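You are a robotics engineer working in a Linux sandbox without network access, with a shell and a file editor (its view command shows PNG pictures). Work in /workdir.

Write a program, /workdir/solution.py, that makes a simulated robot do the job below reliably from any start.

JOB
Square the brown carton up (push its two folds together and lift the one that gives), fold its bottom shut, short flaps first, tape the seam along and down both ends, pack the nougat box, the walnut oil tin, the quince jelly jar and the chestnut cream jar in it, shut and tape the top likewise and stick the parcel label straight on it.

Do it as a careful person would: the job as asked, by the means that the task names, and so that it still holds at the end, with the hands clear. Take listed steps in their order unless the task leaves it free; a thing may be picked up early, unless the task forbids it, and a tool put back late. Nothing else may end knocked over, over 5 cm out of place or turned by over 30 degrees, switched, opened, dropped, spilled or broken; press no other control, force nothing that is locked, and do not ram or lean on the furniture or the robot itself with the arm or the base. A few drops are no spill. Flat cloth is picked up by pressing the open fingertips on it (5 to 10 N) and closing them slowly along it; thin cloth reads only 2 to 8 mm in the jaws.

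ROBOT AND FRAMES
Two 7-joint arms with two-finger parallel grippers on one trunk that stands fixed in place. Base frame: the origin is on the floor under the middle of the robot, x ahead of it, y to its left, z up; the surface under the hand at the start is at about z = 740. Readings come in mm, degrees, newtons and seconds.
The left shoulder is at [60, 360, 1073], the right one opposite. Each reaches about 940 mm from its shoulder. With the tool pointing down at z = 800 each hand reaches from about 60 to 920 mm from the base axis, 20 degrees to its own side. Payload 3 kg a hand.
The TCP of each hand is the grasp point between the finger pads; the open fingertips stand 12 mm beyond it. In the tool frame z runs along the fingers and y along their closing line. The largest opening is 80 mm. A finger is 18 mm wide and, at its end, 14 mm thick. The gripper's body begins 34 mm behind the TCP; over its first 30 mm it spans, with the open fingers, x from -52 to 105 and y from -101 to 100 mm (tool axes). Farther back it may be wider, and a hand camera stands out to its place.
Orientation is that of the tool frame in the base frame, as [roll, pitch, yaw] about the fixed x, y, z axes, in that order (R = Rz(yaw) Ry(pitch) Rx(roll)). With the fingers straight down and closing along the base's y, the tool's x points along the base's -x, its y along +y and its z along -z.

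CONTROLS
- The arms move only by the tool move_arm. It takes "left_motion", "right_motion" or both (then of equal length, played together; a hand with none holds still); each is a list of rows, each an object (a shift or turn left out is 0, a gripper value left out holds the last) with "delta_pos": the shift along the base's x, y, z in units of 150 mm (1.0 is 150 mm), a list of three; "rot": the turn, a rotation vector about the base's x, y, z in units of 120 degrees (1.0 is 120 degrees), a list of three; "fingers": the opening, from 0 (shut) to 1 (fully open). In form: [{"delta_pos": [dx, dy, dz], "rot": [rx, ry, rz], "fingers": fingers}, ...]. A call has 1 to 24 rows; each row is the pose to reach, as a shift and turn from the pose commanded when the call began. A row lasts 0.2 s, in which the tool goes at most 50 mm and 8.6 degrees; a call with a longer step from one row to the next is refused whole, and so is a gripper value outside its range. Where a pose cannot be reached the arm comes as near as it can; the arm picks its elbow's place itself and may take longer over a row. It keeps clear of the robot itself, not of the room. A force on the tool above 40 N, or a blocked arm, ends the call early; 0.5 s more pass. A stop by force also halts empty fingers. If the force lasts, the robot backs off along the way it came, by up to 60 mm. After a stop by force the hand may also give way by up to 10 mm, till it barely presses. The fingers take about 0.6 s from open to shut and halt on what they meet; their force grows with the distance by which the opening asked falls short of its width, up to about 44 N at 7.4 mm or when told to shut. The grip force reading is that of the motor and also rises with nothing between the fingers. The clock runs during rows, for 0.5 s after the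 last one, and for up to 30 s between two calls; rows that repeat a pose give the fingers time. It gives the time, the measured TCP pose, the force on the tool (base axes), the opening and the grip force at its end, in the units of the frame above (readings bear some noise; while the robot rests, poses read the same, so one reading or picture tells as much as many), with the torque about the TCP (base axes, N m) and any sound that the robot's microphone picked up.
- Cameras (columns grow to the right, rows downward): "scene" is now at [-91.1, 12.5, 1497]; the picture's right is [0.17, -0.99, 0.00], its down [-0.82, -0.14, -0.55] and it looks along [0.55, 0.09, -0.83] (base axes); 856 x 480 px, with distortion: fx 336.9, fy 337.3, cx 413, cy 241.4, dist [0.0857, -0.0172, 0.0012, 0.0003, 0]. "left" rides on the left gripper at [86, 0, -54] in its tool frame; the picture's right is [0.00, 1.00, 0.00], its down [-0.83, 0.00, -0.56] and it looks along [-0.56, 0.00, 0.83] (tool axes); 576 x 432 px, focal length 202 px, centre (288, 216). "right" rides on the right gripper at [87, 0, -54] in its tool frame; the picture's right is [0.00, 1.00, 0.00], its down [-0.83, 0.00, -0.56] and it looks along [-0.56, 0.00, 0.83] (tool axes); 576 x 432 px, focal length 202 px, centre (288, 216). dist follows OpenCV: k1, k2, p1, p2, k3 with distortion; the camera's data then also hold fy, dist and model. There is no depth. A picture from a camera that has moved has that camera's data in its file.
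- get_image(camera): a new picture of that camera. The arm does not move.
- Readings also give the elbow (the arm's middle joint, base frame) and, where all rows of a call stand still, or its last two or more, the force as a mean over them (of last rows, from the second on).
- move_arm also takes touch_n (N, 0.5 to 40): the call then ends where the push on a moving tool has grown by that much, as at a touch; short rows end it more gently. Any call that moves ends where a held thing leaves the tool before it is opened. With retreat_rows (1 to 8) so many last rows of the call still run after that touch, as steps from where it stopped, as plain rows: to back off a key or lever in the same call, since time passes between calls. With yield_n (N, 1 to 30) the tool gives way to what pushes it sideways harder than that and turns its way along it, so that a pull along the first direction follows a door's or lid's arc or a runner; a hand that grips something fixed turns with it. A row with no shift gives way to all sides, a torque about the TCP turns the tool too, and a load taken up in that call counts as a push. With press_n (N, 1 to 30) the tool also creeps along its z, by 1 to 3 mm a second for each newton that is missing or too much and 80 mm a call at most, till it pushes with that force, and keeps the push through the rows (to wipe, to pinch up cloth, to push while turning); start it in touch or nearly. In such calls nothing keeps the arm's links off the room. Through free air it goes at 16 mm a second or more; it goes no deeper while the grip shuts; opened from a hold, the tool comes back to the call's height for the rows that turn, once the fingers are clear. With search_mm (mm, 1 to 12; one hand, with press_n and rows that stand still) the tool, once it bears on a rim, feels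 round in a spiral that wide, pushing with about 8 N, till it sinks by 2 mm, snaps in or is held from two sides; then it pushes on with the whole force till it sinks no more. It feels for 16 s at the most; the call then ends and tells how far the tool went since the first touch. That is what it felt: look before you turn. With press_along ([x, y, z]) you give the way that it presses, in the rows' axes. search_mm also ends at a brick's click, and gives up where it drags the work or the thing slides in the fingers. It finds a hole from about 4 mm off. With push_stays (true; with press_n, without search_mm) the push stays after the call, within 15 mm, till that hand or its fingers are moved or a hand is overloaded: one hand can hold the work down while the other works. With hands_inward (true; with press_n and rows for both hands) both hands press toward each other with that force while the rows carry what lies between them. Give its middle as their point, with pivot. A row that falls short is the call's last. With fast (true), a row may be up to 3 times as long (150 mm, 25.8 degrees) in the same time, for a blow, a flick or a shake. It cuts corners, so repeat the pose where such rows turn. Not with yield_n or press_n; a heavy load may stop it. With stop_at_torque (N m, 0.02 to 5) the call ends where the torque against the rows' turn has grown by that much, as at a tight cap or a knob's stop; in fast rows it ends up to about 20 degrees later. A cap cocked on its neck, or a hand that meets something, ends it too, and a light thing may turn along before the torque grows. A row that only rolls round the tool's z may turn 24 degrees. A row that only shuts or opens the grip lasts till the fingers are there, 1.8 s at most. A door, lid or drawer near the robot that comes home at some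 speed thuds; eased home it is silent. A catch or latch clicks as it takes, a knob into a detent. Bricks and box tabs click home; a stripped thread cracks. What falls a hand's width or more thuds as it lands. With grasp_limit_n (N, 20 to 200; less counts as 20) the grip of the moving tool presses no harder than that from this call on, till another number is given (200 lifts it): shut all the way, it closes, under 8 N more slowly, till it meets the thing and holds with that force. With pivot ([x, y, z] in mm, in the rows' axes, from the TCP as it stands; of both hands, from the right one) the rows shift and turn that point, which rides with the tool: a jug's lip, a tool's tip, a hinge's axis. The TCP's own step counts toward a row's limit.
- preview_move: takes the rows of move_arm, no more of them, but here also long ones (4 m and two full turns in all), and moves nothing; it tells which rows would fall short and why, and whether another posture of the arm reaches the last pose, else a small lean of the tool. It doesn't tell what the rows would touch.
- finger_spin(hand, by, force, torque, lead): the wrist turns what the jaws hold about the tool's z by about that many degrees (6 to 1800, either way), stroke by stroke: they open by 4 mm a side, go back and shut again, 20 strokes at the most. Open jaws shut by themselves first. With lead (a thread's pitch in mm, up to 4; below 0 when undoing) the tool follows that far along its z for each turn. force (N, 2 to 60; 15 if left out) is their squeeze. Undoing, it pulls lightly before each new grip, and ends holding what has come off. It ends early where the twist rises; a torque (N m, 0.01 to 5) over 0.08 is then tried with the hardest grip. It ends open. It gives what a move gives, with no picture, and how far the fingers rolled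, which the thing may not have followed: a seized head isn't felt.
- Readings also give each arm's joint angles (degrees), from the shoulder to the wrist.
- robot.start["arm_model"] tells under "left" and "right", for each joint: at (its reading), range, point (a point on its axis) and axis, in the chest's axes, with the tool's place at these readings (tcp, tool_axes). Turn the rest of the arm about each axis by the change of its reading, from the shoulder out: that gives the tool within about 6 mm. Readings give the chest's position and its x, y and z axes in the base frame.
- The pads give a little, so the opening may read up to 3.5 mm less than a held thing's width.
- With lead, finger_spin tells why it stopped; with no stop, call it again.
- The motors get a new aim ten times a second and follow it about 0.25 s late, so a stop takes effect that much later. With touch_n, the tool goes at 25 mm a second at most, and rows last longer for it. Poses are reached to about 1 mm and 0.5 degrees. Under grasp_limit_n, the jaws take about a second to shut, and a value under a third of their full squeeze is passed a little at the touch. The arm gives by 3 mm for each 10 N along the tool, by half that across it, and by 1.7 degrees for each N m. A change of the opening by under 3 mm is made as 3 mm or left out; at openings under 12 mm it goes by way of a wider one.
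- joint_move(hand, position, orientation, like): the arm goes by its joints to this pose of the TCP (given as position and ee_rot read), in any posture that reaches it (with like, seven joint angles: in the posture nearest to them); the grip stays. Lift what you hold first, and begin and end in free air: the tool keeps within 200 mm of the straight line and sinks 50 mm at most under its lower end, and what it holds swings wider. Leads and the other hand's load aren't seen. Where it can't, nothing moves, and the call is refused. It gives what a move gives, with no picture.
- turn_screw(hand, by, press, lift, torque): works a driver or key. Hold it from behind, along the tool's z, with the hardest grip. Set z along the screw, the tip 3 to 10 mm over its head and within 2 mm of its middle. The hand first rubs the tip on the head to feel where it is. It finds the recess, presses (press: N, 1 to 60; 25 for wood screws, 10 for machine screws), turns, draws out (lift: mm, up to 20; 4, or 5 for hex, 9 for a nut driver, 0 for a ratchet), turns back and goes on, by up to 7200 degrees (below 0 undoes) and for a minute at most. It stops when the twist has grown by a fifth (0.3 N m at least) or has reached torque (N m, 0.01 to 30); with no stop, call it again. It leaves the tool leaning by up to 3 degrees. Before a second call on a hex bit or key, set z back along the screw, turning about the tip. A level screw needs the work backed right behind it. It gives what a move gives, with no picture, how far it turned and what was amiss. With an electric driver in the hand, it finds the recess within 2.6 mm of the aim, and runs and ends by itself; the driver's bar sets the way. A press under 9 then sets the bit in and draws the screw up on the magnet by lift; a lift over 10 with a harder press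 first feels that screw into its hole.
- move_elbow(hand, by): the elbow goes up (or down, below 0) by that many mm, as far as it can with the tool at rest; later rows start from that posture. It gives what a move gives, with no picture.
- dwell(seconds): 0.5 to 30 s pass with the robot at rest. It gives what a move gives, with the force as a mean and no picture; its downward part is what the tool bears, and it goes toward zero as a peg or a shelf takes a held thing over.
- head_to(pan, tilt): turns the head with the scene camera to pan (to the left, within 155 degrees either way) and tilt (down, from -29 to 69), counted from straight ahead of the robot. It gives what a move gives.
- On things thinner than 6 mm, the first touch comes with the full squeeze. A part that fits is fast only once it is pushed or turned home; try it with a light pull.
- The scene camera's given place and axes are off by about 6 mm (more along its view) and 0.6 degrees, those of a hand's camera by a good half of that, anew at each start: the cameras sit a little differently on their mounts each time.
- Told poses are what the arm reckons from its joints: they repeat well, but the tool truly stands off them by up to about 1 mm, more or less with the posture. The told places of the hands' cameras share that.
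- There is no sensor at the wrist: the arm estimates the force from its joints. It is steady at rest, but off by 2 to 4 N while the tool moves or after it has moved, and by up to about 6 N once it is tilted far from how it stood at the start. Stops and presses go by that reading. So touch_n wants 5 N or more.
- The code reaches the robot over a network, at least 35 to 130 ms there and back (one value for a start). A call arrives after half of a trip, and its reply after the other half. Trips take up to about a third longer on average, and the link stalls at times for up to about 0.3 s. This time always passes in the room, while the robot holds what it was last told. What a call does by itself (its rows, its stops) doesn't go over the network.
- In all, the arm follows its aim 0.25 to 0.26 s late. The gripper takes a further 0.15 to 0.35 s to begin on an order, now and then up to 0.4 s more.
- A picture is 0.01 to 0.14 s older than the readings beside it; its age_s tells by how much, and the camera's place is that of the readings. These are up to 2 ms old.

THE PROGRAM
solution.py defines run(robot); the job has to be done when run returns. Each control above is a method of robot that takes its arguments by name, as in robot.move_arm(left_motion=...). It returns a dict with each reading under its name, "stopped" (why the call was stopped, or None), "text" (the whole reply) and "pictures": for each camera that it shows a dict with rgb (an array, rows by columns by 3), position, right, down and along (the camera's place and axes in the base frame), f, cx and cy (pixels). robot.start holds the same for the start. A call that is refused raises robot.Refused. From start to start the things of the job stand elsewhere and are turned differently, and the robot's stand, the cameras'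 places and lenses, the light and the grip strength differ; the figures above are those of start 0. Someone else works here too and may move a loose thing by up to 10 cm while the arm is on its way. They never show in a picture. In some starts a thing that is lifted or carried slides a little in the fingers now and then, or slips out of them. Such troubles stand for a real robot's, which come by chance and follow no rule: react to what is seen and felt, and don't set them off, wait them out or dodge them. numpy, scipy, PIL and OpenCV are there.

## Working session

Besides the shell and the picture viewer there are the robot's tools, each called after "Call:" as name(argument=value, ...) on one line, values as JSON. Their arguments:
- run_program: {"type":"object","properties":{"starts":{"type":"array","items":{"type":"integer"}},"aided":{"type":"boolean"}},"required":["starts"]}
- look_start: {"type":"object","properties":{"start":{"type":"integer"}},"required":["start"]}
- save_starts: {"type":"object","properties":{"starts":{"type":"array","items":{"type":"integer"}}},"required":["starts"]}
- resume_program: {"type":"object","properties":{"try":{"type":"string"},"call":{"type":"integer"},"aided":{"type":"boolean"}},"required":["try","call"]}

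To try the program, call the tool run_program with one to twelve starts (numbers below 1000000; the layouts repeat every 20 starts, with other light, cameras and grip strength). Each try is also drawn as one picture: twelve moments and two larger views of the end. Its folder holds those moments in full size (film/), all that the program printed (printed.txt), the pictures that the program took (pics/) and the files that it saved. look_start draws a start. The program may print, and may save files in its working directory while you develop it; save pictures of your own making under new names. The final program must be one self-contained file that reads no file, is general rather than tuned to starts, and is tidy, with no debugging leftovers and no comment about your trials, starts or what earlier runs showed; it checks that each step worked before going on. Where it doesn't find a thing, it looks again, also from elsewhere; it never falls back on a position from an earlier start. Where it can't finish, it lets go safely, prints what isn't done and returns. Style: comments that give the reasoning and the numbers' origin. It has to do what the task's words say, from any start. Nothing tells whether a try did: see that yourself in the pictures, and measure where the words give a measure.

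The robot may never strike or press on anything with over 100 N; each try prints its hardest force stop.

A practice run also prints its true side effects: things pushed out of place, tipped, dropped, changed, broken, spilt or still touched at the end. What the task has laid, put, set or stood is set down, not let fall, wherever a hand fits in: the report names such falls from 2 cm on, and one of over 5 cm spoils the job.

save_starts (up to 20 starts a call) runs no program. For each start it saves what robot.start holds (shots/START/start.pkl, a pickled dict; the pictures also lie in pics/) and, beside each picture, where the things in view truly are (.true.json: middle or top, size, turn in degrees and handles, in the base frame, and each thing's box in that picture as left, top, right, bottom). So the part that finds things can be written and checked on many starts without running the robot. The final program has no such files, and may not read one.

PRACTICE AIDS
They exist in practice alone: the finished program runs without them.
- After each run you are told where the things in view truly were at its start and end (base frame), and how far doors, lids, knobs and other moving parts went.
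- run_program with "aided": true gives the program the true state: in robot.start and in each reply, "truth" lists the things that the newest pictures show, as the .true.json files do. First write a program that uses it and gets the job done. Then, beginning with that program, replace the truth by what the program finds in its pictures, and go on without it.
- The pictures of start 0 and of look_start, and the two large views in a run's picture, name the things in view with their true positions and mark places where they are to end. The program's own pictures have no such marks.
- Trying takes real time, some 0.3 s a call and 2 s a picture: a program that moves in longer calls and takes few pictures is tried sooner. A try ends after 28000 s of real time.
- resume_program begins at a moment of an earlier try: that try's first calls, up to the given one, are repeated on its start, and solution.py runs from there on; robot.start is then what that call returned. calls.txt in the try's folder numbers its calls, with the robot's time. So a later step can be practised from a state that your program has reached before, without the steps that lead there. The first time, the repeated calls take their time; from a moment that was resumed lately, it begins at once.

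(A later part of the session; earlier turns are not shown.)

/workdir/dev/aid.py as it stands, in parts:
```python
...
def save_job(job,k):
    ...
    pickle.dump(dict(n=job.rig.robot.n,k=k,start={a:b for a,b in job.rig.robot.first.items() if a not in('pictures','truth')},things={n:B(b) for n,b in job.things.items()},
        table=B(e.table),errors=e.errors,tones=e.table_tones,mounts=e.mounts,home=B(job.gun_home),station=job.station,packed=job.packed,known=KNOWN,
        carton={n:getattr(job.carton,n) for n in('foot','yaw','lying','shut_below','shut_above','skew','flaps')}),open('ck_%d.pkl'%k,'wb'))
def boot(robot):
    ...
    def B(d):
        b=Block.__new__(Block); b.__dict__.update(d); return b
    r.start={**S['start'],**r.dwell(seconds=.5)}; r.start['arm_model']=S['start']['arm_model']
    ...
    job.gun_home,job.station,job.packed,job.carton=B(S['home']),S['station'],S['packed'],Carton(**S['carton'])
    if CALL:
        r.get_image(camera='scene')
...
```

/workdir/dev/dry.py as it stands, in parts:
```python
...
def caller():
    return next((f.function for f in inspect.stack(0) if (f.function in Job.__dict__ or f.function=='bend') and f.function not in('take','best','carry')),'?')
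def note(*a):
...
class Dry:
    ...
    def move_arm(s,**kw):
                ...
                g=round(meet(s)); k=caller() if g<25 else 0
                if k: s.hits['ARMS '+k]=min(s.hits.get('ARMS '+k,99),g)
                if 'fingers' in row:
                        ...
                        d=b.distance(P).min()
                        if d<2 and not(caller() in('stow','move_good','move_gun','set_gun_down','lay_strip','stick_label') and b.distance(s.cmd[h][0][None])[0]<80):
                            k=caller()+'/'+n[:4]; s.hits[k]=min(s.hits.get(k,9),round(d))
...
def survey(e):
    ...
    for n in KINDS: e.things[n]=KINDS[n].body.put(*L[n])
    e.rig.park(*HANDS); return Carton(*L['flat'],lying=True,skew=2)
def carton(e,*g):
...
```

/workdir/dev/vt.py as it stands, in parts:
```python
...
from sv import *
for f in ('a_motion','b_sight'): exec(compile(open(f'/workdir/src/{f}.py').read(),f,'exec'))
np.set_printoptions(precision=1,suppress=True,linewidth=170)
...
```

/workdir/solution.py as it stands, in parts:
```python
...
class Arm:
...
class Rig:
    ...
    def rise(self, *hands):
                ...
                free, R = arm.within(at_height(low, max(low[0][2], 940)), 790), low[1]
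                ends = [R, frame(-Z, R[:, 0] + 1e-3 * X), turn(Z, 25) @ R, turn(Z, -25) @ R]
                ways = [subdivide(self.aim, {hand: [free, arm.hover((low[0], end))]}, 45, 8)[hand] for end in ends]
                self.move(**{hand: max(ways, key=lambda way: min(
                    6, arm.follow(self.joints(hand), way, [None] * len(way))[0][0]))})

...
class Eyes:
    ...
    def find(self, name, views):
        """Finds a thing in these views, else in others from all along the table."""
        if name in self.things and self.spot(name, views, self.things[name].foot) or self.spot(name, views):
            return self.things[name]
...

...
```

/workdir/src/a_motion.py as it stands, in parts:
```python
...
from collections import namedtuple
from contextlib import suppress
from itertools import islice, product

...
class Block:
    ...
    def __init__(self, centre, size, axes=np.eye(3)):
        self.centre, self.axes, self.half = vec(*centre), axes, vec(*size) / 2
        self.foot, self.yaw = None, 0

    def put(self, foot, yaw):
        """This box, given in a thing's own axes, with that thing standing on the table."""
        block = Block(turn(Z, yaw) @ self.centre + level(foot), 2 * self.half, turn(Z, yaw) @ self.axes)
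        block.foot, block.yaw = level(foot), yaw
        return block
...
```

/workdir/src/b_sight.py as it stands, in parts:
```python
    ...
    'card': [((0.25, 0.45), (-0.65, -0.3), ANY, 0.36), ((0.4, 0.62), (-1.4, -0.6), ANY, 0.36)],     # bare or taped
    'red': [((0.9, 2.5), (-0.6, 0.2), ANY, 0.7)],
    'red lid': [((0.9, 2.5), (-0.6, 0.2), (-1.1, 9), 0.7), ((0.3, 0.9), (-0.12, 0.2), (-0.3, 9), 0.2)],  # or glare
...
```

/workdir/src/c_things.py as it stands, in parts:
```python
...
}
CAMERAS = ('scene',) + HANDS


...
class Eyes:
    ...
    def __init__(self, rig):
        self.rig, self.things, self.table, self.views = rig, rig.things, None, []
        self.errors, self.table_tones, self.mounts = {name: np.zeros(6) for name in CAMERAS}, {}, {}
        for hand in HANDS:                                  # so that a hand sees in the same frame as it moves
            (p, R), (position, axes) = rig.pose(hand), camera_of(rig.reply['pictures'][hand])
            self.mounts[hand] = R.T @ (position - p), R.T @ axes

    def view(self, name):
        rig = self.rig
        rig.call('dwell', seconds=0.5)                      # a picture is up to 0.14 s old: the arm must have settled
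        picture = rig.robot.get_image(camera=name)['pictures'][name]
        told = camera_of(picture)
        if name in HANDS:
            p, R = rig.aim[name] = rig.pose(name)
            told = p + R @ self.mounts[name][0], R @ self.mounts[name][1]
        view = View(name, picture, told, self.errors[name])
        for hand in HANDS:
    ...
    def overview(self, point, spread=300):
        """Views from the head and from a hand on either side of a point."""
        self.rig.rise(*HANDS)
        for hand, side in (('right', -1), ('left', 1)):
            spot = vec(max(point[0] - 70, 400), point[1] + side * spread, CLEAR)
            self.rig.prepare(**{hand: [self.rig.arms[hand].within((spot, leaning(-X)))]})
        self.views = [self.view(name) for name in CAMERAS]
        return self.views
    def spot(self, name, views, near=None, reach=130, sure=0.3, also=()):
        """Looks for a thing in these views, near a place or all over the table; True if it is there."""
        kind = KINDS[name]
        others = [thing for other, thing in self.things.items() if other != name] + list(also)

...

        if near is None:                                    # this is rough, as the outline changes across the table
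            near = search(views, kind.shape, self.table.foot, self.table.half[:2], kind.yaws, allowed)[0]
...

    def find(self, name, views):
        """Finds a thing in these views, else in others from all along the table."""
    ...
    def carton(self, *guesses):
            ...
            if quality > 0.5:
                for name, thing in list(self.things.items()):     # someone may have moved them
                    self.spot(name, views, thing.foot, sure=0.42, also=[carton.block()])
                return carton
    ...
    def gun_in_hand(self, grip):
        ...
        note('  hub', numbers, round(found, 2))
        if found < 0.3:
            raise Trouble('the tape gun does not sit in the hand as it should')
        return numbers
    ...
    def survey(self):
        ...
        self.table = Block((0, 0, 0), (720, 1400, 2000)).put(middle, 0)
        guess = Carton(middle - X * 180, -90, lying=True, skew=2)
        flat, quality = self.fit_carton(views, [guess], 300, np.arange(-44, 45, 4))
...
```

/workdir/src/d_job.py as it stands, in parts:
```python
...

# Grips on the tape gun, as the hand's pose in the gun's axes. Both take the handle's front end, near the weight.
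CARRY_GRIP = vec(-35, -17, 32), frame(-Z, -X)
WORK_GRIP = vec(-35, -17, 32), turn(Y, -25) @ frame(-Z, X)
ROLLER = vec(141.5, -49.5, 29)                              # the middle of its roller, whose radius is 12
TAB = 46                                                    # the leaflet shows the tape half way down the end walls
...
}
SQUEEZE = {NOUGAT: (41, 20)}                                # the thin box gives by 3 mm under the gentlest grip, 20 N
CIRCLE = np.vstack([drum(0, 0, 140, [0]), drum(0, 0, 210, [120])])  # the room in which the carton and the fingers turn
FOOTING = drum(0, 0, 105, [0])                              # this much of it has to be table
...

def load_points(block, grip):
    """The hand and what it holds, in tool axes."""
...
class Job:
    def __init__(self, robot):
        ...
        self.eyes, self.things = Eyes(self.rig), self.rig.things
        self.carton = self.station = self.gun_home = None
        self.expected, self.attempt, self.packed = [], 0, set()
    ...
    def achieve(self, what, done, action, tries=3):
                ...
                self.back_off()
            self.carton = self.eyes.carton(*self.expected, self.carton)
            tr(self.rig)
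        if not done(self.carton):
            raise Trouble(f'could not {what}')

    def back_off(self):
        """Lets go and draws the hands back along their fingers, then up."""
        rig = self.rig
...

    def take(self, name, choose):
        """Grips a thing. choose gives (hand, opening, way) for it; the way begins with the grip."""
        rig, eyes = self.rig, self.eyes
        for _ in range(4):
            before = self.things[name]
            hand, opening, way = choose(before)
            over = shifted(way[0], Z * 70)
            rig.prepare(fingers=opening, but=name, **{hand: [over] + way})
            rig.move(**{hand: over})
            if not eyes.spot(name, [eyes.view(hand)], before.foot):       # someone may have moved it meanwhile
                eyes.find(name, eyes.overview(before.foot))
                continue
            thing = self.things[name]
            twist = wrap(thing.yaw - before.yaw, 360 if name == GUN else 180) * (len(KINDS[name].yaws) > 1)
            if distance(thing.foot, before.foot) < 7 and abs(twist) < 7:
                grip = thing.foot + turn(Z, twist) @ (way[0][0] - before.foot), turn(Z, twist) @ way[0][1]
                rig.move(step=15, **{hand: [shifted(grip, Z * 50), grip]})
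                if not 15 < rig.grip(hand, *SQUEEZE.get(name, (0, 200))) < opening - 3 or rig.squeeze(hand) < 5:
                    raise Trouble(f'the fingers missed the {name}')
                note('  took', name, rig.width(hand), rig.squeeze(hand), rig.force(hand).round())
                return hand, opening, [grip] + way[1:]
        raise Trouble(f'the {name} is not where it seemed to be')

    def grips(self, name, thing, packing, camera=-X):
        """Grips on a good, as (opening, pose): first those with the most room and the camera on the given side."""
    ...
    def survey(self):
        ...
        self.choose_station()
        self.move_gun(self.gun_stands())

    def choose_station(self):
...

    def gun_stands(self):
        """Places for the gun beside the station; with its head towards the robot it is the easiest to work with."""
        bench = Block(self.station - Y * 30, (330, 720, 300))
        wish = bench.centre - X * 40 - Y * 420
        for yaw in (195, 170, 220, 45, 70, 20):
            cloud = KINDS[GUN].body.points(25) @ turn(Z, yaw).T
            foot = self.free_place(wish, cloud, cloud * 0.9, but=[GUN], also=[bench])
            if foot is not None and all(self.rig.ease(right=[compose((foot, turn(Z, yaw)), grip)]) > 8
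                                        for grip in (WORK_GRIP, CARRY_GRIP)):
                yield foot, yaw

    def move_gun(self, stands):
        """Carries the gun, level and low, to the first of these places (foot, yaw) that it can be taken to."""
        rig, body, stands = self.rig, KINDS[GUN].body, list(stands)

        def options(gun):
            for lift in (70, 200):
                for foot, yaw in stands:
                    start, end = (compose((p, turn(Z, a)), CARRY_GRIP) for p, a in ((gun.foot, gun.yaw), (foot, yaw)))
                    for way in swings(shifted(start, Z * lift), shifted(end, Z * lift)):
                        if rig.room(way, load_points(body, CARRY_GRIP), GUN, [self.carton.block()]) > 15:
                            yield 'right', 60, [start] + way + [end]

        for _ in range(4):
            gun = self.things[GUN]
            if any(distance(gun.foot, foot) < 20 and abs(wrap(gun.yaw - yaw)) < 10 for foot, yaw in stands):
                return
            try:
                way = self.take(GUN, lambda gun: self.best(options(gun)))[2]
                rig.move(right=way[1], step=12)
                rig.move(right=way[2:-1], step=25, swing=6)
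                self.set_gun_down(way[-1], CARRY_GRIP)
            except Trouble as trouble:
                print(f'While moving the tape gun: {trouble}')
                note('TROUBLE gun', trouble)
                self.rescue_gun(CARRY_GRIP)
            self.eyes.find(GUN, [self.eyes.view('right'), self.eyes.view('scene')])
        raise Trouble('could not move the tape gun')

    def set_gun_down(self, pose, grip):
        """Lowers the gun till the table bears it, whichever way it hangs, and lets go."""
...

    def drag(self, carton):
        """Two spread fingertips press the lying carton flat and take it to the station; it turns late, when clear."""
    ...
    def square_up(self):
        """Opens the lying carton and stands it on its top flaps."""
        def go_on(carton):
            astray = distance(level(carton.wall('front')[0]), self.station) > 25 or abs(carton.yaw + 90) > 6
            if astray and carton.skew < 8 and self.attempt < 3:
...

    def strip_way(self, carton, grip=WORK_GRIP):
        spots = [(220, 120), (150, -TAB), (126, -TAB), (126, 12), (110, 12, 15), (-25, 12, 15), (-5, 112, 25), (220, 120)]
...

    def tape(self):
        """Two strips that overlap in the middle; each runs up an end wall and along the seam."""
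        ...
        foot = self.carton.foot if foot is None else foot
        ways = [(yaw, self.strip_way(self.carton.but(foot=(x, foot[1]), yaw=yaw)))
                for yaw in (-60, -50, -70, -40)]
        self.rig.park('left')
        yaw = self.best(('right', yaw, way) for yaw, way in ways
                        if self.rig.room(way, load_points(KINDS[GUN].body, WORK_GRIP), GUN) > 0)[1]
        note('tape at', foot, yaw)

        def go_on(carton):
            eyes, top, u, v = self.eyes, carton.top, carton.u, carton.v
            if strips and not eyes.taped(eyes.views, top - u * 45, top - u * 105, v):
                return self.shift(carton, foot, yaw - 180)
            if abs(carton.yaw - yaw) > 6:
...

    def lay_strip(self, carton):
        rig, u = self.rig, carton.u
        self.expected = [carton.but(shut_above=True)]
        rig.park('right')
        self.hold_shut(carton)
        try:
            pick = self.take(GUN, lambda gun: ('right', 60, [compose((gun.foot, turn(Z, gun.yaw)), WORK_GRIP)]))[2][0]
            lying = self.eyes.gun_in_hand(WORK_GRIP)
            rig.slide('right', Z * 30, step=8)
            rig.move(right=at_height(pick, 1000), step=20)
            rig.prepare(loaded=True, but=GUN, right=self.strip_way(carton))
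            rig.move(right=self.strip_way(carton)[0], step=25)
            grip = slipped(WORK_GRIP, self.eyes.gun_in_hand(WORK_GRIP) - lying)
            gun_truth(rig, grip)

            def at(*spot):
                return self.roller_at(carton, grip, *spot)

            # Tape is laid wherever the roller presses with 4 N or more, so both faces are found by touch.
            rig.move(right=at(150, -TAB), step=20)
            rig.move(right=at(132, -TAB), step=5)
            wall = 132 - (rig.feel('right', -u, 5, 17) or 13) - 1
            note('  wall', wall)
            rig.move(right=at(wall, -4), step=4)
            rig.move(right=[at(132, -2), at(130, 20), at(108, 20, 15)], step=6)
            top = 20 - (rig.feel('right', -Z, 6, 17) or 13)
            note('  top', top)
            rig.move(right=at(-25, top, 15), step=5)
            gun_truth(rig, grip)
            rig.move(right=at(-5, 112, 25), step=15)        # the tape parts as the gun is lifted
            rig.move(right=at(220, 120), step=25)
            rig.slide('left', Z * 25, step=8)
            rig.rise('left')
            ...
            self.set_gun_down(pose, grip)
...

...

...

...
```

View /workdir/v/a.png

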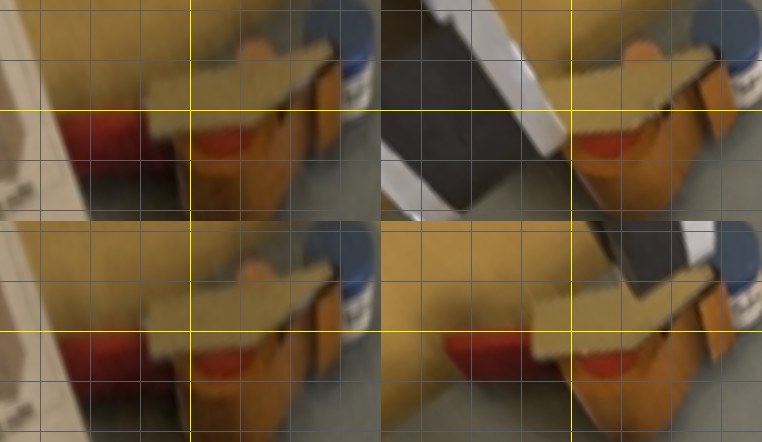

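```bash
cd /workdir && cp -r src /tmp/src_088 && cat > /tmp/ed.py <<'E'
import re
def sub(f,a,b,count=1):
    p='/workdir/src/'+{'a':'a_motion','b':'b_sight','c':'c_things','d':'d_job'}[f]+'.py'; s=open(p).read()
    assert s.count(a)>=1,(f,a[:60]); assert count!=1 or s.count(a)==1,('many',a[:60]); open(p,'w').write(s.replace(a,b))
def span(f,a,z,b):
    p='/workdir/src/'+{'a':'a_motion','b':'b_sight','c':'c_things','d':'d_job'}[f]+'.py'; s=open(p).read()
    i=s.index(a); j=s.index(z,i); open(p,'w').write(s[:i]+b+s[j:])
E
cp /tmp/ed.py dev/ed.py; cat > /tmp/e1.py <<'E'
exec(open('/workdir/dev/ed.py').read())
sub('a',"        self.foot, self.yaw = None, 0\n","        self.foot, self.yaw, self.stance = None, 0, 0\n")
sub('a','''    def put(self, foot, yaw):
        """This box''','''    def put(self, foot, yaw, stance=0):
        """This box''')
sub('a',"block.foot, block.yaw = level(foot), yaw","block.foot, block.yaw, block.stance = level(foot), yaw, stance")
sub('b',"    'red': [((0.9","    'tape': [((0.4, 0.85), (-1.4, -0.55), ANY, 0.3)],\n    'red': [((0.9")
sub('c',"CAMERAS = ('scene',) + HANDS\n",'''# A thing that has slipped from the hand may come to rest in another stance than the usual one, which is the first.
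STANCES = {name: [kind] for name, kind in KINDS.items()}
STANCES[GUN].append(KINDS[GUN]._replace(shape={'red': [box((-151, -40), (7, 28), (17, 46))],
                                               'tape': [drum(37, -10, 53, (4, 52))]}))
CAMERAS = ('scene',) + HANDS
''')
sub('c',"self.rig, self.things, self.table, self.views = rig, rig.things, None, []\n","self.rig, self.things, self.table, self.views = rig, rig.things, None, []\n        self.lost = set()                                   # things that may lie anywhere and any way up\n")
span('c',"        self.rig.rise(*HANDS)\n        for hand, side in (('right', -1)","        self.views = [self.view(name) for name in CAMERAS]",'''        rig = self.rig
        rig.rise(*HANDS)
        leftward = point[1] > np.mean([rig.aim[hand][0][1] for hand in HANDS])
        for hand in HANDS if leftward else HANDS[::-1]:     # the leading hand makes room for the other
            spot = vec(max(point[0] - 70, 400), point[1] + (spread if hand == 'left' else -spread), CLEAR)
            with suppress(Trouble):
                rig.prepare(**{hand: [rig.arms[hand].within((spot, leaning(-X)))]})
''')
sub('c','''        kind = KINDS[name]
        others = [thing''','''        others = [thing''')
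span('c',"        if near is None:                                    # this is rough","    def find(self",'''        def fit(stance):
            kind, around = STANCES[name][stance], near
            if near is None:                                # this is rough, as the outline changes across the table
                around = search(views, kind.shape, self.table.foot, self.table.half[:2], kind.yaws, allowed)[0]
            foot, yaw, score = search(views, kind.shape, around, reach, kind.yaws, allowed)
            numbers, found = adjust(views, lambda n: outline(kind.shape, n), [*foot[:2], yaw], [10, 10, 6])
            note('  spot' if sure < 0.4 else '  check', name, numbers, round(score, 2), round(found, 2), *versus(self, name, numbers), *[stance] * (name in self.lost))
            return score * (found > sure - 0.1), kind.body.put(numbers, numbers[2], stance)

        score, thing = max(map(fit, range(len(STANCES[name]) if name in self.lost else 1)), key=lambda pair: pair[0])
        if score > sure:
            self.things[name] = thing
        return score > sure

''')
sub('c','''                for name, thing in list(self.things.items()):     # someone may have moved them
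                    self.spot(name, views, thing.foot, sure=0.42, also=[carton.block()])''','''                for name in KINDS:                          # someone may have moved them
                    if name in self.things:
                        self.spot(name, views, self.things[name].foot, sure=0.42, also=[carton.block()])''')
sub('c',"        if found < 0.3:\n            raise Trouble('the tape gun does not sit","        if found < 0.18:\n            raise Trouble('the tape gun does not sit")
sub('c',"        guess = Carton(middle - X * 180","        self.things['oddments'] = Block((250, -535, 60), (110, 170, 120)).put(middle, 0)  # in the far right corner\n        guess = Carton(middle - X * 180")

span('d',"# Grips on the tape gun","ROLLER = ",'''# Grips on the tape gun, as the hand's pose in the gun's axes. All take the handle's front end, near the weight.
GUN_GRIPS = [(vec(-35, -17, 32), R) for R in (frame(-Z, -X), frame(-Z, X), turn(Y, -25) @ frame(-Z, X))]
WORK_GRIP = GUN_GRIPS[-1]
''')
sub('d',"self.carton = self.station = self.gun_home = None","self.carton = self.station = self.gun_home = self.gun_stand = self.pick = None")
sub('d','''            self.carton = self.eyes.carton(*self.expected, self.carton)
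''','''            self.carton = self.eyes.carton(*self.expected, self.carton)
            if GUN in self.eyes.lost or not self.gun_at(self.gun_stand, 50):
                with suppress(Trouble):
                    self.move_gun([self.gun_stand])
                self.carton = self.eyes.carton(self.carton)
''')
sub('d','''        """Lets go and draws the hands back along their fingers, then up."""''','''        """Lets go and draws the hands back along their fingers, then up and aside."""''')
sub('d','''        for hand in HANDS:
            with suppress(Trouble):
                rig.rise(hand)
''','''        for way_out, hand in product((rig.rise, rig.park, rig.park), HANDS):      # one may wait for the other
            with suppress(Trouble):
                way_out(hand)
''')
span('d',"    def take(self, name, choose):","    def grips(self",'''    def take(self, name, choose):
        """Grips a thing. choose gives (hand, opening, way) for it; the way begins with the grip."""
        rig, eyes, stance = self.rig, self.eyes, self.things[name].stance
        for _ in range(4):
            before = self.things[name]
            hand, opening, way = choose(before)
            over = shifted(way[0], Z * 70)
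            rig.prepare(fingers=opening, but=name, **{hand: [over] + way})
            rig.move(**{hand: over})
            if not eyes.spot(name, [eyes.view(hand)], before.foot) or self.things[name].stance != stance:
                break
            thing = self.things[name]                       # someone may have moved it meanwhile
            twist = wrap(thing.yaw - before.yaw, 360 if name == GUN else 180) * (len(KINDS[name].yaws) > 1)
            if distance(thing.foot, before.foot) < 7 and abs(twist) < 7:
                self.pick = thing.foot + turn(Z, twist) @ (way[0][0] - before.foot), turn(Z, twist) @ way[0][1]
                rig.move(step=15, **{hand: [shifted(self.pick, Z * 50), self.pick]})
                if not 15 < rig.grip(hand, *SQUEEZE.get((name, stance), (0, 200))) < opening - 3 or rig.squeeze(hand) < 5:
                    break
                note('  took', name, rig.width(hand), rig.squeeze(hand), rig.force(hand).round())
                return hand, opening, [self.pick] + way[1:]
        eyes.lost.add(name)
        raise Trouble(f'the {name} is not where it seemed to be')

''')
span('d',"SQUEEZE = {","CIRCLE =",'''# Opening and force. The thin box gives by 3 mm under the gentlest grip; the upturned gun has to swing in the fingers.
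SQUEEZE = {(NOUGAT, 0): (41, 20), (GUN, 1): (0, 22)}
TABLE_TOP = Block((0, 0, TABLE / 2), (4000, 4000, TABLE))
''')
sub('d',"        self.move_gun(self.gun_stands())\n","        self.gun_stand = self.move_gun(self.gun_stands())\n")
span('d',"    def gun_stands(self):","    def drag(self",'''    def gun_stands(self):
        """Places (foot, yaw) for the gun beside the station, with its head towards the robot, as it is taken up."""
        bench = Block(self.station - Y * 30, (330, 720, 300))
        wish = bench.centre - X * 40 - Y * 420
        for yaw in (195, 170, 220, 145):
            cloud = KINDS[GUN].body.points(25) @ turn(Z, yaw).T
            foot = self.free_place(wish, cloud, cloud * 0.9, but=[GUN], also=[bench])
            if foot is not None and self.rig.ease(right=[on_gun((foot, yaw), WORK_GRIP)]) > 8:
                yield foot, yaw

    def gun_at(self, stand, slack):
        gun = self.things[GUN]
        return not gun.stance and distance(gun.foot, stand[0]) < slack and abs(wrap(gun.yaw - stand[1])) < slack / 2.5

    def move_gun(self, stands):
        """Brings the gun to the first of these stands that it can be taken to, and gives that stand."""
        rig, eyes, stands = self.rig, self.eyes, list(stands)
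        rig.park('left')
        for attempt in range(7):
            gun = eyes.find(GUN, [eyes.view('right'), eyes.view('scene')])
            for stand in stands:
                if self.gun_at(stand, 25):
                    eyes.lost.discard(GUN)
                    return stand
            if attempt < 6:
                with self.gun_mishaps():
                    (self.turn_gun_over if gun.stance else self.carry_gun)(stands)
        raise Trouble('could not move the tape gun')

    @contextmanager
    def gun_mishaps(self):
        """After a mishap, a gun that is still in the hand goes back where it was taken from."""
        rig, self.pick = self.rig, None
        try:
            yield
        except Trouble as trouble:
            print(f'While working with the tape gun: {trouble}')
            note('TROUBLE gun', trouble)
            if self.pick:
                self.eyes.lost.add(GUN)
                with suppress(Trouble):
                    if 15 < rig.width('right') < 30 and rig.squeeze('right') > 5:
                        if distance(rig.aim['right'][0], self.pick[0]) > 30:
                            rig.prepare(loaded=True, but=GUN, right=[self.pick])
                        self.set_gun_down(self.pick)
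            self.back_off()

    def carry_gun(self, stands):
        """Level and as low as things allow."""
        rig = self.rig

        def options(gun):
            for lift, grip, stand in product((40, 130, 280), GUN_GRIPS, stands):
                start, end = on_gun((gun.foot, gun.yaw), grip), on_gun(stand, grip)
                for way in swings(shifted(start, Z * lift), shifted(end, Z * lift)):
                    if rig.room(way, load_points(KINDS[GUN].body, grip), GUN, [self.carton.block()]) > 10:
                        yield 'right', 60, [start] + way + [end]

        way = self.take(GUN, lambda gun: self.best(options(gun)))[2]
        rig.move(right=way[1], step=12)
        rig.move(right=way[2:-1], step=25, swing=6)
        self.set_gun_down(way[-1])

    def set_gun_down(self, pose):
        rig = self.rig
        rig.move(right=shifted(pose, Z * 25), step=20)
        rig.move(right=shifted(pose, Z), step=5)
        rig.grip('right', 60)
        rig.slide('right', Z * 70, step=20)
        rig.rise('right')

    def turn_gun_over(self, stands):
        """Lifted by its tail, the upturned gun swings in the fingers till it hangs; it is laid down the other way."""
        rig = self.rig

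        def arc(stand, side, camera, angles):               # the fingers are 291 mm from the roller's front
            return [on_gun(stand, (vec(153 - 291 * cosd(a) + 27 * sind(a), 17 * side, 291 * sind(a) + 30 * cosd(a)),
                                   frame(-Z, X * camera))) for a in angles]

        def options(gun):
            hanging = np.vstack([hand_points(30), Block((0, 0, 140), (80, 160, 310)).points(30)])
            for lift, camera, stand in product((40, 130), (1, -1), stands):
                up, down = arc((gun.foot, gun.yaw), 1, camera, range(0, 81, 10)), arc(stand, -1, -camera, range(90, -1, -10))
                for way in swings(*(at_height(pose, down[0][0][2] + lift) for pose in (up[-1], down[0]))):
                    if rig.room(way, hanging, GUN, [self.carton.block()]) > 0:
                        yield 'right', 60, up + way + down

        way = self.take(GUN, lambda gun: self.best(options(gun)))[2]
        self.pick = None                                    # there is no way back
        rig.move(right=way[1:12], step=12, swing=5)
        gun_note(rig, 'hanging')
        rig.move(right=shifted(way[12], Z * 15), step=8)
        high = 15 - (rig.feel('right', -Z, 3, 30) or 15)
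        gun_note(rig, 'touch %.1f' % high)
        rig.move(right=[shifted(pose, Z * high * (8 - k) / 9) for k, pose in enumerate(way[13:-1])], step=10)
        gun_note(rig, 'laid')
        self.set_gun_down(way[-1])
        gun_note(rig, 'down')

''')
sub('d',"def load_points(",'''def on_gun(stand, grip):
    """The hand's pose for a grip on the gun that lies at a stand (foot, yaw)."""
    return compose((stand[0], turn(Z, stand[1])), grip)


def load_points(''')
sub('a',"from contextlib import suppress\nfrom itertools import islice, product","from contextlib import contextmanager, suppress\nfrom itertools import chain, islice, product")
span('d',"    def strip_way(self","    def tape(self",'''    def taping_ways(self, carton, stand):
        """Ways from a grip on the gun to the carton's end, as low as things allow, and on along the strip."""
        pick, load = on_gun(stand, WORK_GRIP), load_points(KINDS[GUN].body, WORK_GRIP)
        strip = [self.roller_at(carton, WORK_GRIP, *spot) for spot in (
            (190, 0), (150, -TAB), (126, -TAB), (126, 12), (110, 12, 15), (-25, 12, 15), (-5, 112, 25), (180, 70), (190, 0))]
        for lift in (40, 120, 250) * int(self.rig.room(strip, load, GUN) > 0):
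            for lead in swings(shifted(pick, Z * lift), strip[0]):
                if self.rig.room(lead, load, GUN, [carton.block(), TABLE_TOP]) > 5:
                    yield 'right', 60, [pick] + lead + strip[1:] + lead[1::-1] + [pick]

''')
span('d',"        ways = [(yaw, self.strip_way(","        def go_on(carton):\n            eyes, top",'''        self.rig.park('left')
        _, yaw, self.gun_stand, _ = self.best(
            ('right', yaw, stand, way) for stand in chain([self.gun_stand], self.gun_stands()) for yaw in (-60, -50, -70, -40)
            for _, _, way in self.taping_ways(self.carton.but(foot=(x, foot[1]), yaw=yaw), stand))
        note('tape at', foot, yaw, self.gun_stand)
        if not self.gun_at(self.gun_stand, 50):
            self.move_gun([self.gun_stand])

''')
span('d',"    def lay_strip(self","    # --------------------------------------------------------------------------------------------- turning over",'''    def lay_strip(self, carton):
        rig, u = self.rig, carton.u
        if GUN in self.eyes.lost:
            raise Cramped('the tape gun is not at hand')
        self.expected = [carton.but(shut_above=True)]
        rig.park('right')
        self.hold_shut(carton)
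        with self.gun_mishaps():
            way = self.take(GUN, lambda gun: self.best(self.taping_ways(carton, (gun.foot, gun.yaw))))[2]
            lying = self.eyes.gun_in_hand(WORK_GRIP)
            rig.move(right=way[1], step=8)
            rig.move(right=way[2:4], step=20, swing=6)
            grip = slipped(WORK_GRIP, self.eyes.gun_in_hand(WORK_GRIP) - lying)
            self.pick = compose(compose(way[0], inverse(WORK_GRIP)), grip)
            gun_truth(rig, grip)

            def at(*spot):
                return self.roller_at(carton, grip, *spot)

            # Tape is laid wherever the roller presses with 4 N or more, so both faces are found by touch.
            rig.move(right=at(150, -TAB), step=20)
            rig.move(right=at(132, -TAB), step=5)
            wall = 132 - (rig.feel('right', -u, 5, 17) or 13) - 1
            note('  wall', wall)
            rig.move(right=at(wall, -4), step=4)
            rig.move(right=[at(132, -2), at(130, 20), at(108, 20, 15)], step=6)
            top = 20 - (rig.feel('right', -Z, 6, 17) or 13)
            note('  top', top)
            rig.move(right=at(-25, top, 15), step=5)
            gun_truth(rig, grip)
            rig.move(right=at(-5, 112, 25), step=15)        # the tape parts as the gun is lifted
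            rig.move(right=way[-5:-1], step=20, swing=6)
            self.set_gun_down(self.pick)
            self.pick = None
            rig.slide('left', Z * 25, step=8)
            rig.rise('left')

''')
# bend
sub('d',"                ways.append([at_height(way[0], 1000), shifted(way[0], Z * 50)] + way)\n","                ways.append([at_height(way[0], 955)] + way)                      # just over the flaps\n")
span('d',"            hold = carton.middle - end * 111.7","        def bend(carton):",'''            hinge, R = carton.middle - end * 111.7 + Z * 47, leaning(-carton.v, -carton.v, lean)
            tilt = turn(np.cross(end, Z), 15 + 4 * self.attempt)          # outward, to keep the wrists apart
            hold = [(hinge + Z * 66, R), (hinge + tilt @ Z * 66, tilt @ R)]
            whole = [shifted(ways[0][0], end * 170)] * 2 + sum(ways, [])
            return hand, hold, ways, {hand: whole, HANDS[hand == 'left']: hold + hold[1:] * (len(whole) - 2)}

''')
span('d',"            rig.move(**{holder: shifted(hold, Z * 40)})","            rig.grip(holder, 30)\n\n",'''            rig.move(**{holder: shifted(hold[0], Z * 40)})
            rig.move(step=10, **{holder: hold[0]})
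            rig.grip(holder, 0)
            rig.move(swing=3, **{holder: hold[1]})
            rig.slide(holder, -Z * 4, step=2)               # pressed down, the carton stays in place
            rig.move(**{hand: aside})
            for way in ways:
                rig.move(**{hand: way[0]})
                rig.move(step=15, **{hand: way[1]})
                rig.move(step=8, **{hand: way[2:]})
                tr(rig, 'bent')
                rig.move(step=15, **{hand: way[-2::-1]})
            rig.move(**{hand: aside})
            rig.move(step=2, swing=3, **{holder: hold[::-1]})
''')
sub('d',"            self.rig.park('left')\n            self.move_gun([(self.gun_home","            self.move_gun([(self.gun_home")
E
python3 /tmp/e1.py && cat >> dev/aid.py <<'E'
def gun_note(rig,tag):
    g=KNOWN.get('red tape gun')
    if g: note('    gun',tag,'#%d'%rig.robot.n,g['centre'],g['yaw'],g['tilt'],g['foot_top_z'],rig.aim['right'][0],rig.force('right').round(),rig.width('right'))
E
sed -i "s/home=B(job.gun_home),/home=B(job.gun_home),stand=job.gun_stand,/; s/b=Block.__new__(Block); b.__dict__.update(d); return b/b=Block.__new__(Block); b.stance=0; b.__dict__.update(d); return b/; s/^    if CALL:/    job.gun_stand=S.get('stand') or (job.things[GUN].foot,job.things[GUN].yaw); job.things['oddments']=Block((250,-535,60),(110,170,120)).put(e.table.foot,0)\n    if CALL:/" dev/aid.py
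sed -i "s/^wrapm('set_gun_down'.*/def _cg(j,stands):\n    f=compose(j.rig.last_low,inverse(j.pick)); g=j.things[GUN]; p,R=compose(f,(g.foot,turn(Z,g.yaw))); j.things[GUN]=KINDS[GUN].body.put(p,bearing(R[:,0])); OUT.append('gun %s %.0f'%(p[:2].round(),j.things[GUN].yaw))\nwrapm('carry_gun',_cg); wrapm('set_gun_down',lambda j,p:setattr(j.rig,'last_low',p))/; s/'move_gun','set_gun_down'/'carry_gun','set_gun_down'/; s/    e.rig.park(\*HANDS); return Carton/    e.things['oddments']=Block((250,-535,60),(110,170,120)).put(L['table'],0); e.rig.park(*HANDS); return Carton/; s/if k: s.hits\['ARMS '/if 0: s.hits['ARMS '/; s/    elif a\[0\]=='  best' and caller()=='stick_label'.*/    elif a[0]=='  best' and caller() in('stick_label','tape','lay_strip'): OUT.append('%s %d:%d'%(caller()[:4],a[1],a[2]))/" dev/dry.py
sed -i "s/if (f.function in Job.__dict__ or f.function=='bend') and f.function not in('take','best','carry'))/if (f.function in Job.__dict__ or f.function=='bend') and f.function not in('take','best','carry','gun_mishaps'))/" dev/dry.py
time dev/dd 0 1 2 3 4 5 6 7
```

```text
0 (76s): station [ 460 -280.]; gun [ 400 -760.] 170; tape 1:14; tape at [ 460 -170.] -60; lay_ 1:14; stow:best0=0; aside nougat box; stic 5:21; option 4; gun [ 402 -414.] 13
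2 (67s): station [ 500 -250.]; gun [ 590 -730.] -165; tape 1:14; tape at [ 500 -170.] -60; lay_ 1:14; stic 5:21; option 4; gun [ 475 -437.] 16
4 (105s): station [ 480 -250.]; gun [ 440 -750.] -165; tape 1:14; tape at [ 480 -170.] -60; lay_ 1:14; stow:best0=0; aside nougat box; move_good:best0=0; aside walnut oil tin; aside quince jelly jar; slide [-71 -24.]; stic 5:15; option 4; gun [ 420 -479.] 13
6 (62s): station [ 500 -280.]; gun [ 460 -780.] -165; tape 1:14; tape at [ 500 -170.] -60; lay_ 1:14; stic 5:20; option 4; gun [ 514 -526.] 10
1 (106s): station [ 380 -260.]; aside walnut oil tin; aside chestnut cream jar; gun [ 350 -760.] -165; roll:best4=4; tape 1:11; tape at [ 380 -120.] -60; lay_ 3:10; stow:best0=0; aside nougat box; move_good:best0=0; slide [ 11 -142.]; tape 24:10; tape at [ 380 -100.] -60; gun [ 350 -750.] 170; lay_ 2:9; lay_ 2:10; stic 5:15; option 4; TROUBLE gun right out of reach in [('move', 304), ('rise', 349), ('set_gun_down', 1
3 (68s): station [ 500 -280.]; gun [ 510 -780.] -165; tape 1:14; tape at [ 500 -170.] -60; lay_ 1:14; stic 5:20; option 4; gun [ 577 -506.] 1
5 (83s): station [ 460 -370.]; aside walnut oil tin; gun [ 420 -870.] -165; tape 1:14; tape at [ 460 -190.] -60; lay_ 1:13; stow:best4=4; aside nougat box; move_good:best0=0; slide [ 60 -123.]; tape 1:13; lay_ 1:12; stic 3:9; option 2; gun [ 429 -592.] 26
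7 (64s): station [ 490 -270.]; gun [ 580 -750.] -165; tape 1:14; tape at [ 490 -170.] -60; lay_ 1:14; stic 5:21; option 4; gun [ 484 -509.] 33
real	5m22.860s
user	9m28.806s
sys	0m2.545s
```

```bash
cd /workdir && grep -a "^1 " /tmp/d1 | cut -c380-900; dev/dd 8 9 10 11 12 13 14 15 | sed 's/tape 1:14; //; s/lay_ 1:14; //'
```

```text
8 (63s): station [ 500 -260.]; aside walnut oil tin; aside quince jelly jar; gun [ 460 -760.] -165; tape at [ 500 -170.] -60; stow:best0=0; aside nougat box; stic 5:21; option 4; gun [ 551 -581.] 8
10 (68s): station [ 500 -260.]; aside walnut oil tin; gun [ 460 -760.] -165; tape at [ 500 -170.] -60; stic 5:14; option 4; gun [ 411 -544.] 11
12 (75s): station [ 500 -240.]; gun [ 390 -710.] 170; tape at [ 500 -170.] -60; stow:best0=0; aside nougat box; move_good:best0=0; slide [ -21 -144.]; stic 9:11; option 8; gun [ 453 -449.] 15
14 (76s): station [ 480 -350.]; gun [ 440 -850.] -165; tape 1:13; tape at [ 480 -170.] -60; lay_ 1:13; stow:best0=0; aside nougat box; move_good:best0=0; slide [ 131 -165.]; stic 5:21; option 4; gun [ 413 -573.] -2 | HITS {'move_good/labe': 2}
9 (63s): station [ 490 -260.]; gun [ 500 -760.] -165; tape at [ 490 -170.] -60; stow:best0=0; aside nougat box; move_good:best0=0; slide [ -7 156.]; stic 5:20; option 4; gun [ 562 -524.] 11
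11 (76s): station [ 500 -340.]; gun [ 440 -820.] 170; tape at [ 500 -170.] -60; stic 5:21; option 4; gun [ 570 -519.] 9
13 (63s): station [ 500 -200.]; aside nougat box; aside quince jelly jar; gun [ 500 -700.] -165; tape at [ 500 -170.] -60; stow:best0=0; stic 5:21; option 4; gun [ 553 -542.] 19
15 (60s): station [ 490 -200.]; aside nougat box; move_good:best0=0; slide [ 0 220.]; aside quince jelly jar; gun [ 510 -700.] -165; tape at [ 490 -170.] -60; stow:best0=0; stic 3:22; option 2; gun [ 594 -615.] -8 | HITS {'crank/labe': -2}
```

```bash
cd /workdir && export OMP_NUM_THREADS=1; (python3 dev/dry.py 1 > /tmp/x1 2>&1 &  python3 dev/dry.py 16 17 > /tmp/x2 2>&1; wait); cut -c400-900 /tmp/x1; cat /tmp/x2 | cut -c1-400; python3 dev/dry.py 18 | cut -c1-400 & python3 dev/dry.py 19 | cut -c1-400; wait
```

```text
e', 304), ('rise', 349), ('set_gun_down', 1314)] [-45. -25.   2. 135.   1.  69. 119.]; GAVE UP could not move the tape gun | HITS {}
16 (58s): station [ 480. -250.] table; gun [ 440. -750.] -165; tape 1:14; tape at [ 480. -170.] -60; lay_ 1:14; stow:best0=0;   aside nougat box; move_good:best0=0;   slide [ 5. 23.]; stic 5:15;   option 4; gun [ 421. -472.] 10 | HITS {}
17 (54s): station [ 500. -210.] table; gun [ 460. -710.] -165; tape 1:14; tape at [ 500. -170.] -60; lay_ 1:14; stow:best24=4; stic 5:20;   option 4; gun [ 588. -451.] 2 | HITS {}
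18 (62s): station [ 510. -290.] table; gun [ 510. -790.] -165; tape 1:14; tape at [ 510. -170.] -60; lay_ 1:14; stow:best0=0;   aside nougat box; move_good:best0=0;   slide [-18.  14.]; stic 5:20;   option 4; gun [ 649. -526.] 13 | HITS {'move_good/labe': 2}
19 (76s): station [ 610. -230.] table;   aside walnut oil tin;   aside quince jelly jar;   aside chestnut cream jar; gun [ 650. -730.] -165; tape 1:11; tape at [ 610. -170.] -60; lay_ 1:11; stow:best0=0;   aside nougat box; move_good:best0=0;   slide [ -18. -142.]; stow:best12=0; stow:best24=2; stow:best24=0; tape 1:12; lay_ 1:12; stic 3:14;   option 2; gun [ 698. -604.] 13 | HITS {}
```

```bash
cd /workdir && cat > /tmp/e2.py <<'E'
exec(open('/workdir/dev/ed.py').read())
span('a',"                ends = [R, frame(-Z, R[:, 0] + 1e-3 * X)","                self.move(**{hand: max(ways",'''                turns = [R, frame(-Z, R[:, 0] + 1e-3 * X)] + [turn(Z, angle) @ R for angle in (25, -25, 60, -60)]
                ways = [subdivide(self.aim, {hand: [free, arm.hover((low[0] + X * ahead, end))]}, 45, 8)[hand]
                        for ahead in (0, 100) for end in turns]
''')
E
python3 /tmp/e2.py; cat > dev/t_flip.py <<'E'
def run(robot):
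    global on_gun
    try:
        job,_=boot(robot); real=on_gun; stand=job.gun_stand
        job.rig.park('left')
        on_gun=lambda s,g:real(s,(g[0]*(1,-1,1),g[1])); SQUEEZE[GUN,0]=(0,22)
        job.turn_gun_over([(stand[0],stand[1]-25)])
        on_gun=real; del SQUEEZE[GUN,0]; job.eyes.lost.add(GUN)
        job.eyes.overview(stand[0],200)
        job.move_gun([stand]); gun_note(job.rig,'end')
    except Exception: note(traceback.format_exc()[-900:])
E
dev/rs 088_start27 1; cat dev/t_flip.py >> solution.py; ls runs | tail -3
```

```text
088_start27 call 75
088_start34
088_start35
089_start19
```

Call:
resume_program(try="088_start27", call=75, aided=true)

```text
start 27: the program ran to its end; ended at 274 s after 90 calls; force stops 0; side effects: none; picture: runs/090_start27/film.png
truly, at the start (base frame, mm): brown carton middle [421.0, -110.0, 742.0], turned -64.0 degrees; nougat box middle [330.0, 257.0, 757.0], turned 119.0 degrees; brown carton inside top [381.0, -130.0, 818.0], turned -64.0 degrees; walnut oil tin middle [427.0, 104.0, 773.0], turned -80.0 degrees; quince jelly jar middle [328.0, 80.0, 771.0], turned 30.0 degrees; chestnut cream jar middle [431.0, 268.0, 771.0], turned 85.0 degrees; parcel label middle [550.0, 133.0, 815.0], turned -82.0 degrees; brown carton back top flap middle [567.0, -207.0, 751.0], turned to 0.0 degrees (shut 90.0, open 0.0); brown carton back wall middle [487.0, -245.0, 751.0], turned to 178.0 degrees (shut 90.0, open 0.0); brown carton back bottom flap middle [407.0, -284.0, 751.0], turned to 0.0 degrees (shut 90.0, open 0.0); brown carton front top flap middle [501.0, -72.0, 742.0], turned to 0.0 degrees (shut 90.0, open 0.0); label feeder middle [587.0, 139.0, 777.0], turned -82.0 degrees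; brown carton left top flap middle [483.0, -42.0, 748.0], turned to 0.0 degrees (shut 90.0, open 0.0); leaflet middle [792.0, -160.0, 873.0], turned -83.0 degrees; brown carton left wall middle [406.0, -79.0, 748.0], turned to 2.0 degrees (shut 90.0, open 0.0); brown carton front bottom flap middle [341.0, -149.0, 742.0], turned to 0.0 degrees (shut 90.0, open 0.0)
truly, at the end (base frame, mm): brown carton middle [421.0, -110.0, 742.0], turned -64.0 degrees; nougat box middle [330.0, 257.0, 757.0], turned 119.0 degrees; brown carton inside top [381.0, -130.0, 818.0], turned -64.0 degrees; walnut oil tin middle [427.0, 104.0, 773.0], turned -80.0 degrees; quince jelly jar middle [328.0, 80.0, 771.0], turned 30.0 degrees; chestnut cream jar middle [431.0, 268.0, 771.0], turned 85.0 degrees; parcel label middle [550.0, 133.0, 815.0], turned -82.0 degrees
truly, parts that move: brown carton back top flap turns from 90 (shut) to 0 (open) degrees: 0 at the start, 0 to 0 on the way, 0 at the end; brown carton back wall turns from 90 (shut) to 0 (open) degrees: 178 at the start, 178 to 178 on the way, 178 at the end; brown carton back bottom flap turns from 90 (shut) to 0 (open) degrees: 0 at the start, 0 to 0 on the way, 0 at the end; brown carton front top flap turns from 90 (shut) to 0 (open) degrees: 0 at the start, 0 to 0 on the way, 0 at the end; brown carton left top flap turns from 90 (shut) to 0 (open) degrees: 0 at the start, 0 to 0 on the way, 0 at the end; brown carton left wall turns from 90 (shut) to 0 (open) degrees: 2 at the start, 2 to 2 on the way, 2 at the end; brown carton front bottom flap turns from 90 (shut) to 0 (open) degrees: 0 at the start, 0 to 0 on the way, 0 at the end; brown carton left bottom flap turns from 90 (shut) to 0 (open) degrees: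 0 at the start, 0 to 0 on the way, 0 at the end
While working with the tape gun: the tape gun is not where it seemed to be
While working with the tape gun: neither arm finds a way
While working with the tape gun: neither arm finds a way
While working with the tape gun: neither arm finds a way
While working with the tape gun: neither arm finds a way
While working with the tape gun: neither arm finds a way
```

```bash
cd /workdir && grep -v "  plan\|check" runs/$(ls runs | tail -1)/log.txt | cut -c1-220
```

```text
  carton [ 454.2 -178.1  -64.5    1.9    3.1   -7.     0.7    0.8] 0.92 0.93 ERR [ 0.2 -0.3] -0.5 -0.1 [ 3.1 -7.   0.7  0.8]
  best 8 7
  spot tape gun [ 559.1 -750.3 -165.2] 0.55 0.65 ERR [-0.9  0.7] -0.2
  took tape gun 22.1 21.8 [-1.  0. -0.]
    gun hanging #96 [431.0, -726.0, 936.0] -10.0 70 [782.0, 1090.0] [ 380.1 -734.3 1071. ] [-1.  0. -2.] 22.0
    gun touch -9.0 #113 [431.0, -728.0, 889.0] -11.0 69 [735.0, 1043.0] [ 380.1 -734.3 1022. ] [-3. -1.  1.] 22.0
  MOVED #115 stamps tin [865.0, -720.0, 763.0] [872.0, -710.0, 763.0]
    gun laid #115 [821.0, -801.0, 789.0] -12.0 9 [735.0, 842.0] [ 684.  -789.7  819.1] [-2. -1.  1.] 22.2
    gun down #120 [834.0, -801.0, 769.0] -10.0 0 [740.0, 798.0] [ 631.3 -749.3 1130. ] [-0. -1. -0.] 60.0
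  spot tape gun [ 661.3 -803.1  169.7] 0.39 0.5 ERR [-172.7   -2.1] -0.3 0
  spot tape gun [ 649.  -767.2  170.2] 0.32 0.67 ERR [-185.    33.8] 0.2 1
  best 6 7
  spot tape gun [ 793.2 -793.1  -10.3] 0.3 0.32 ERR [-40.8   7.9] -0.3 0
  spot tape gun [ 789.  -826.8   -9.7] 0.41 0.41 ERR [-45.  -25.8] 0.3 1
TROUBLE gun the tape gun is not where it seemed to be
  spot tape gun [ 836.5 -802.8  -11.3] 0.59 0.9 ERR [ 2.5 -1.8] -1.3 0
  spot tape gun [ 834.2 -815.5   -2. ] 0.43 0.64 ERR [  0.2 -14.5] 8.0 1
  best 6 0
TROUBLE gun neither arm finds a way
  spot tape gun [ 836.5 -803.1  -11.4] 0.61 0.9 ERR [ 2.5 -2.1] -1.4 0
  spot tape gun [ 834.5 -817.2   -2.7] 0.45 0.69 ERR [  0.5 -16.2] 7.3 1
  best 6 0
TROUBLE gun neither arm finds a way
  spot tape gun [ 836.3 -802.8  -11.4] 0.61 0.84 ERR [ 2.3 -1.8] -1.4 0
  spot tape gun [ 833.4 -815.3   -2. ] 0.45 0.64 ERR [ -0.6 -14.3] 8.0 1
  best 6 0
TROUBLE gun neither arm finds a way
  spot tape gun [ 836.5 -802.6  -11.3] 0.61 0.89 ERR [ 2.5 -1.6] -1.3 0
  spot tape gun [ 834.6 -816.4   -2.3] 0.45 0.67 ERR [  0.6 -15.4] 7.7 1
  best 6 0
TROUBLE gun neither arm finds a way
  spot tape gun [ 836.5 -802.7  -11.3] 0.61 0.85 ERR [ 2.5 -1.7] -1.3 0
  spot tape gun [ 834.6 -816.3   -2.3] 0.45 0.67 ERR [  0.6 -15.3] 7.7 1
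  best 6 0
TROUBLE gun neither arm finds a way
  spot tape gun [ 836.7 -802.6  -11.3] 0.61 0.83 ERR [ 2.7 -1.6] -1.3 0
  spot tape gun [ 832.8 -815.8   -2.3] 0.45 0.65 ERR [ -1.2 -14.8] 7.7 1
Traceback (most recent call last):
  File "solution.py", line 1999, in run
    job.move_gun([stand]); gun_note(job.rig,'end')
    ~~~~~~~~~~~~^^^^^^^^^
  File "solution.py", line 1273, in move_gun
    raise Trouble('could not move the tape gun')
<run_path>.Trouble: could not move the tape gun
```

```bash
cd /workdir && cat > /tmp/e3.py <<'E'
exec(open('/workdir/dev/ed.py').read())
span('d',"    def turn_gun_over(self","    def drag(self",'''    def turn_gun_over(self, stands):
        """Lifted by its tail, the upturned gun swings in the fingers till it hangs; it is laid down the other way.

        Friction holds it 20 degrees short of plumb, so the hand tips from one side to the other on the way.
        """
        rig = self.rig

        def arc(stand, side, camera):                       # the fingers are 291 mm from the roller's front
            return [on_gun(stand, (vec(153 - 291 * cosd(a) + 27 * sind(a), 17 * side, 291 * sind(a) + 30 * cosd(a)),
                                   leaning(X * camera, -X, 25))) for a in range(0, 81, 10)]

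        def options(gun):
            for lift, camera, stand in product((30, 130), (1, -1), stands):
                up, down = arc((gun.foot, gun.yaw), 1, camera), arc(stand, -1, -camera)[::-1]
                for way in swings(shifted(up[-1], Z * lift), shifted(down[0], Z * lift)):
                    if rig.room([(p, np.eye(3)) for p, _ in way], drum(0, 0, 90, (-290, -200, -100, 0)), GUN,
                                [self.carton.block()]) > 0:
                        yield 'right', 60, up + way + down

        way = self.take(GUN, lambda gun: self.best(options(gun)))[2]
        self.pick = None                                    # there is no way back
        rig.move(right=way[1:12], step=12, swing=5)
        gun_note(rig, 'hanging')
        rig.move(right=way[12:-1], step=10)
        gun_note(rig, 'laid')
        self.set_gun_down(way[-1])
        gun_note(rig, 'down')

''')
sub('c',"        if name in self.things and self.spot(name, views, self.things[name].foot) or self.spot(name, views):","        known = name in self.things and name not in self.lost\n        if known and self.spot(name, views, self.things[name].foot) or self.spot(name, views):")
E
python3 /tmp/e3.py; dev/rs 088_start27 1; cat dev/t_flip.py >> solution.py
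```

```text
088_start27 call 75
```

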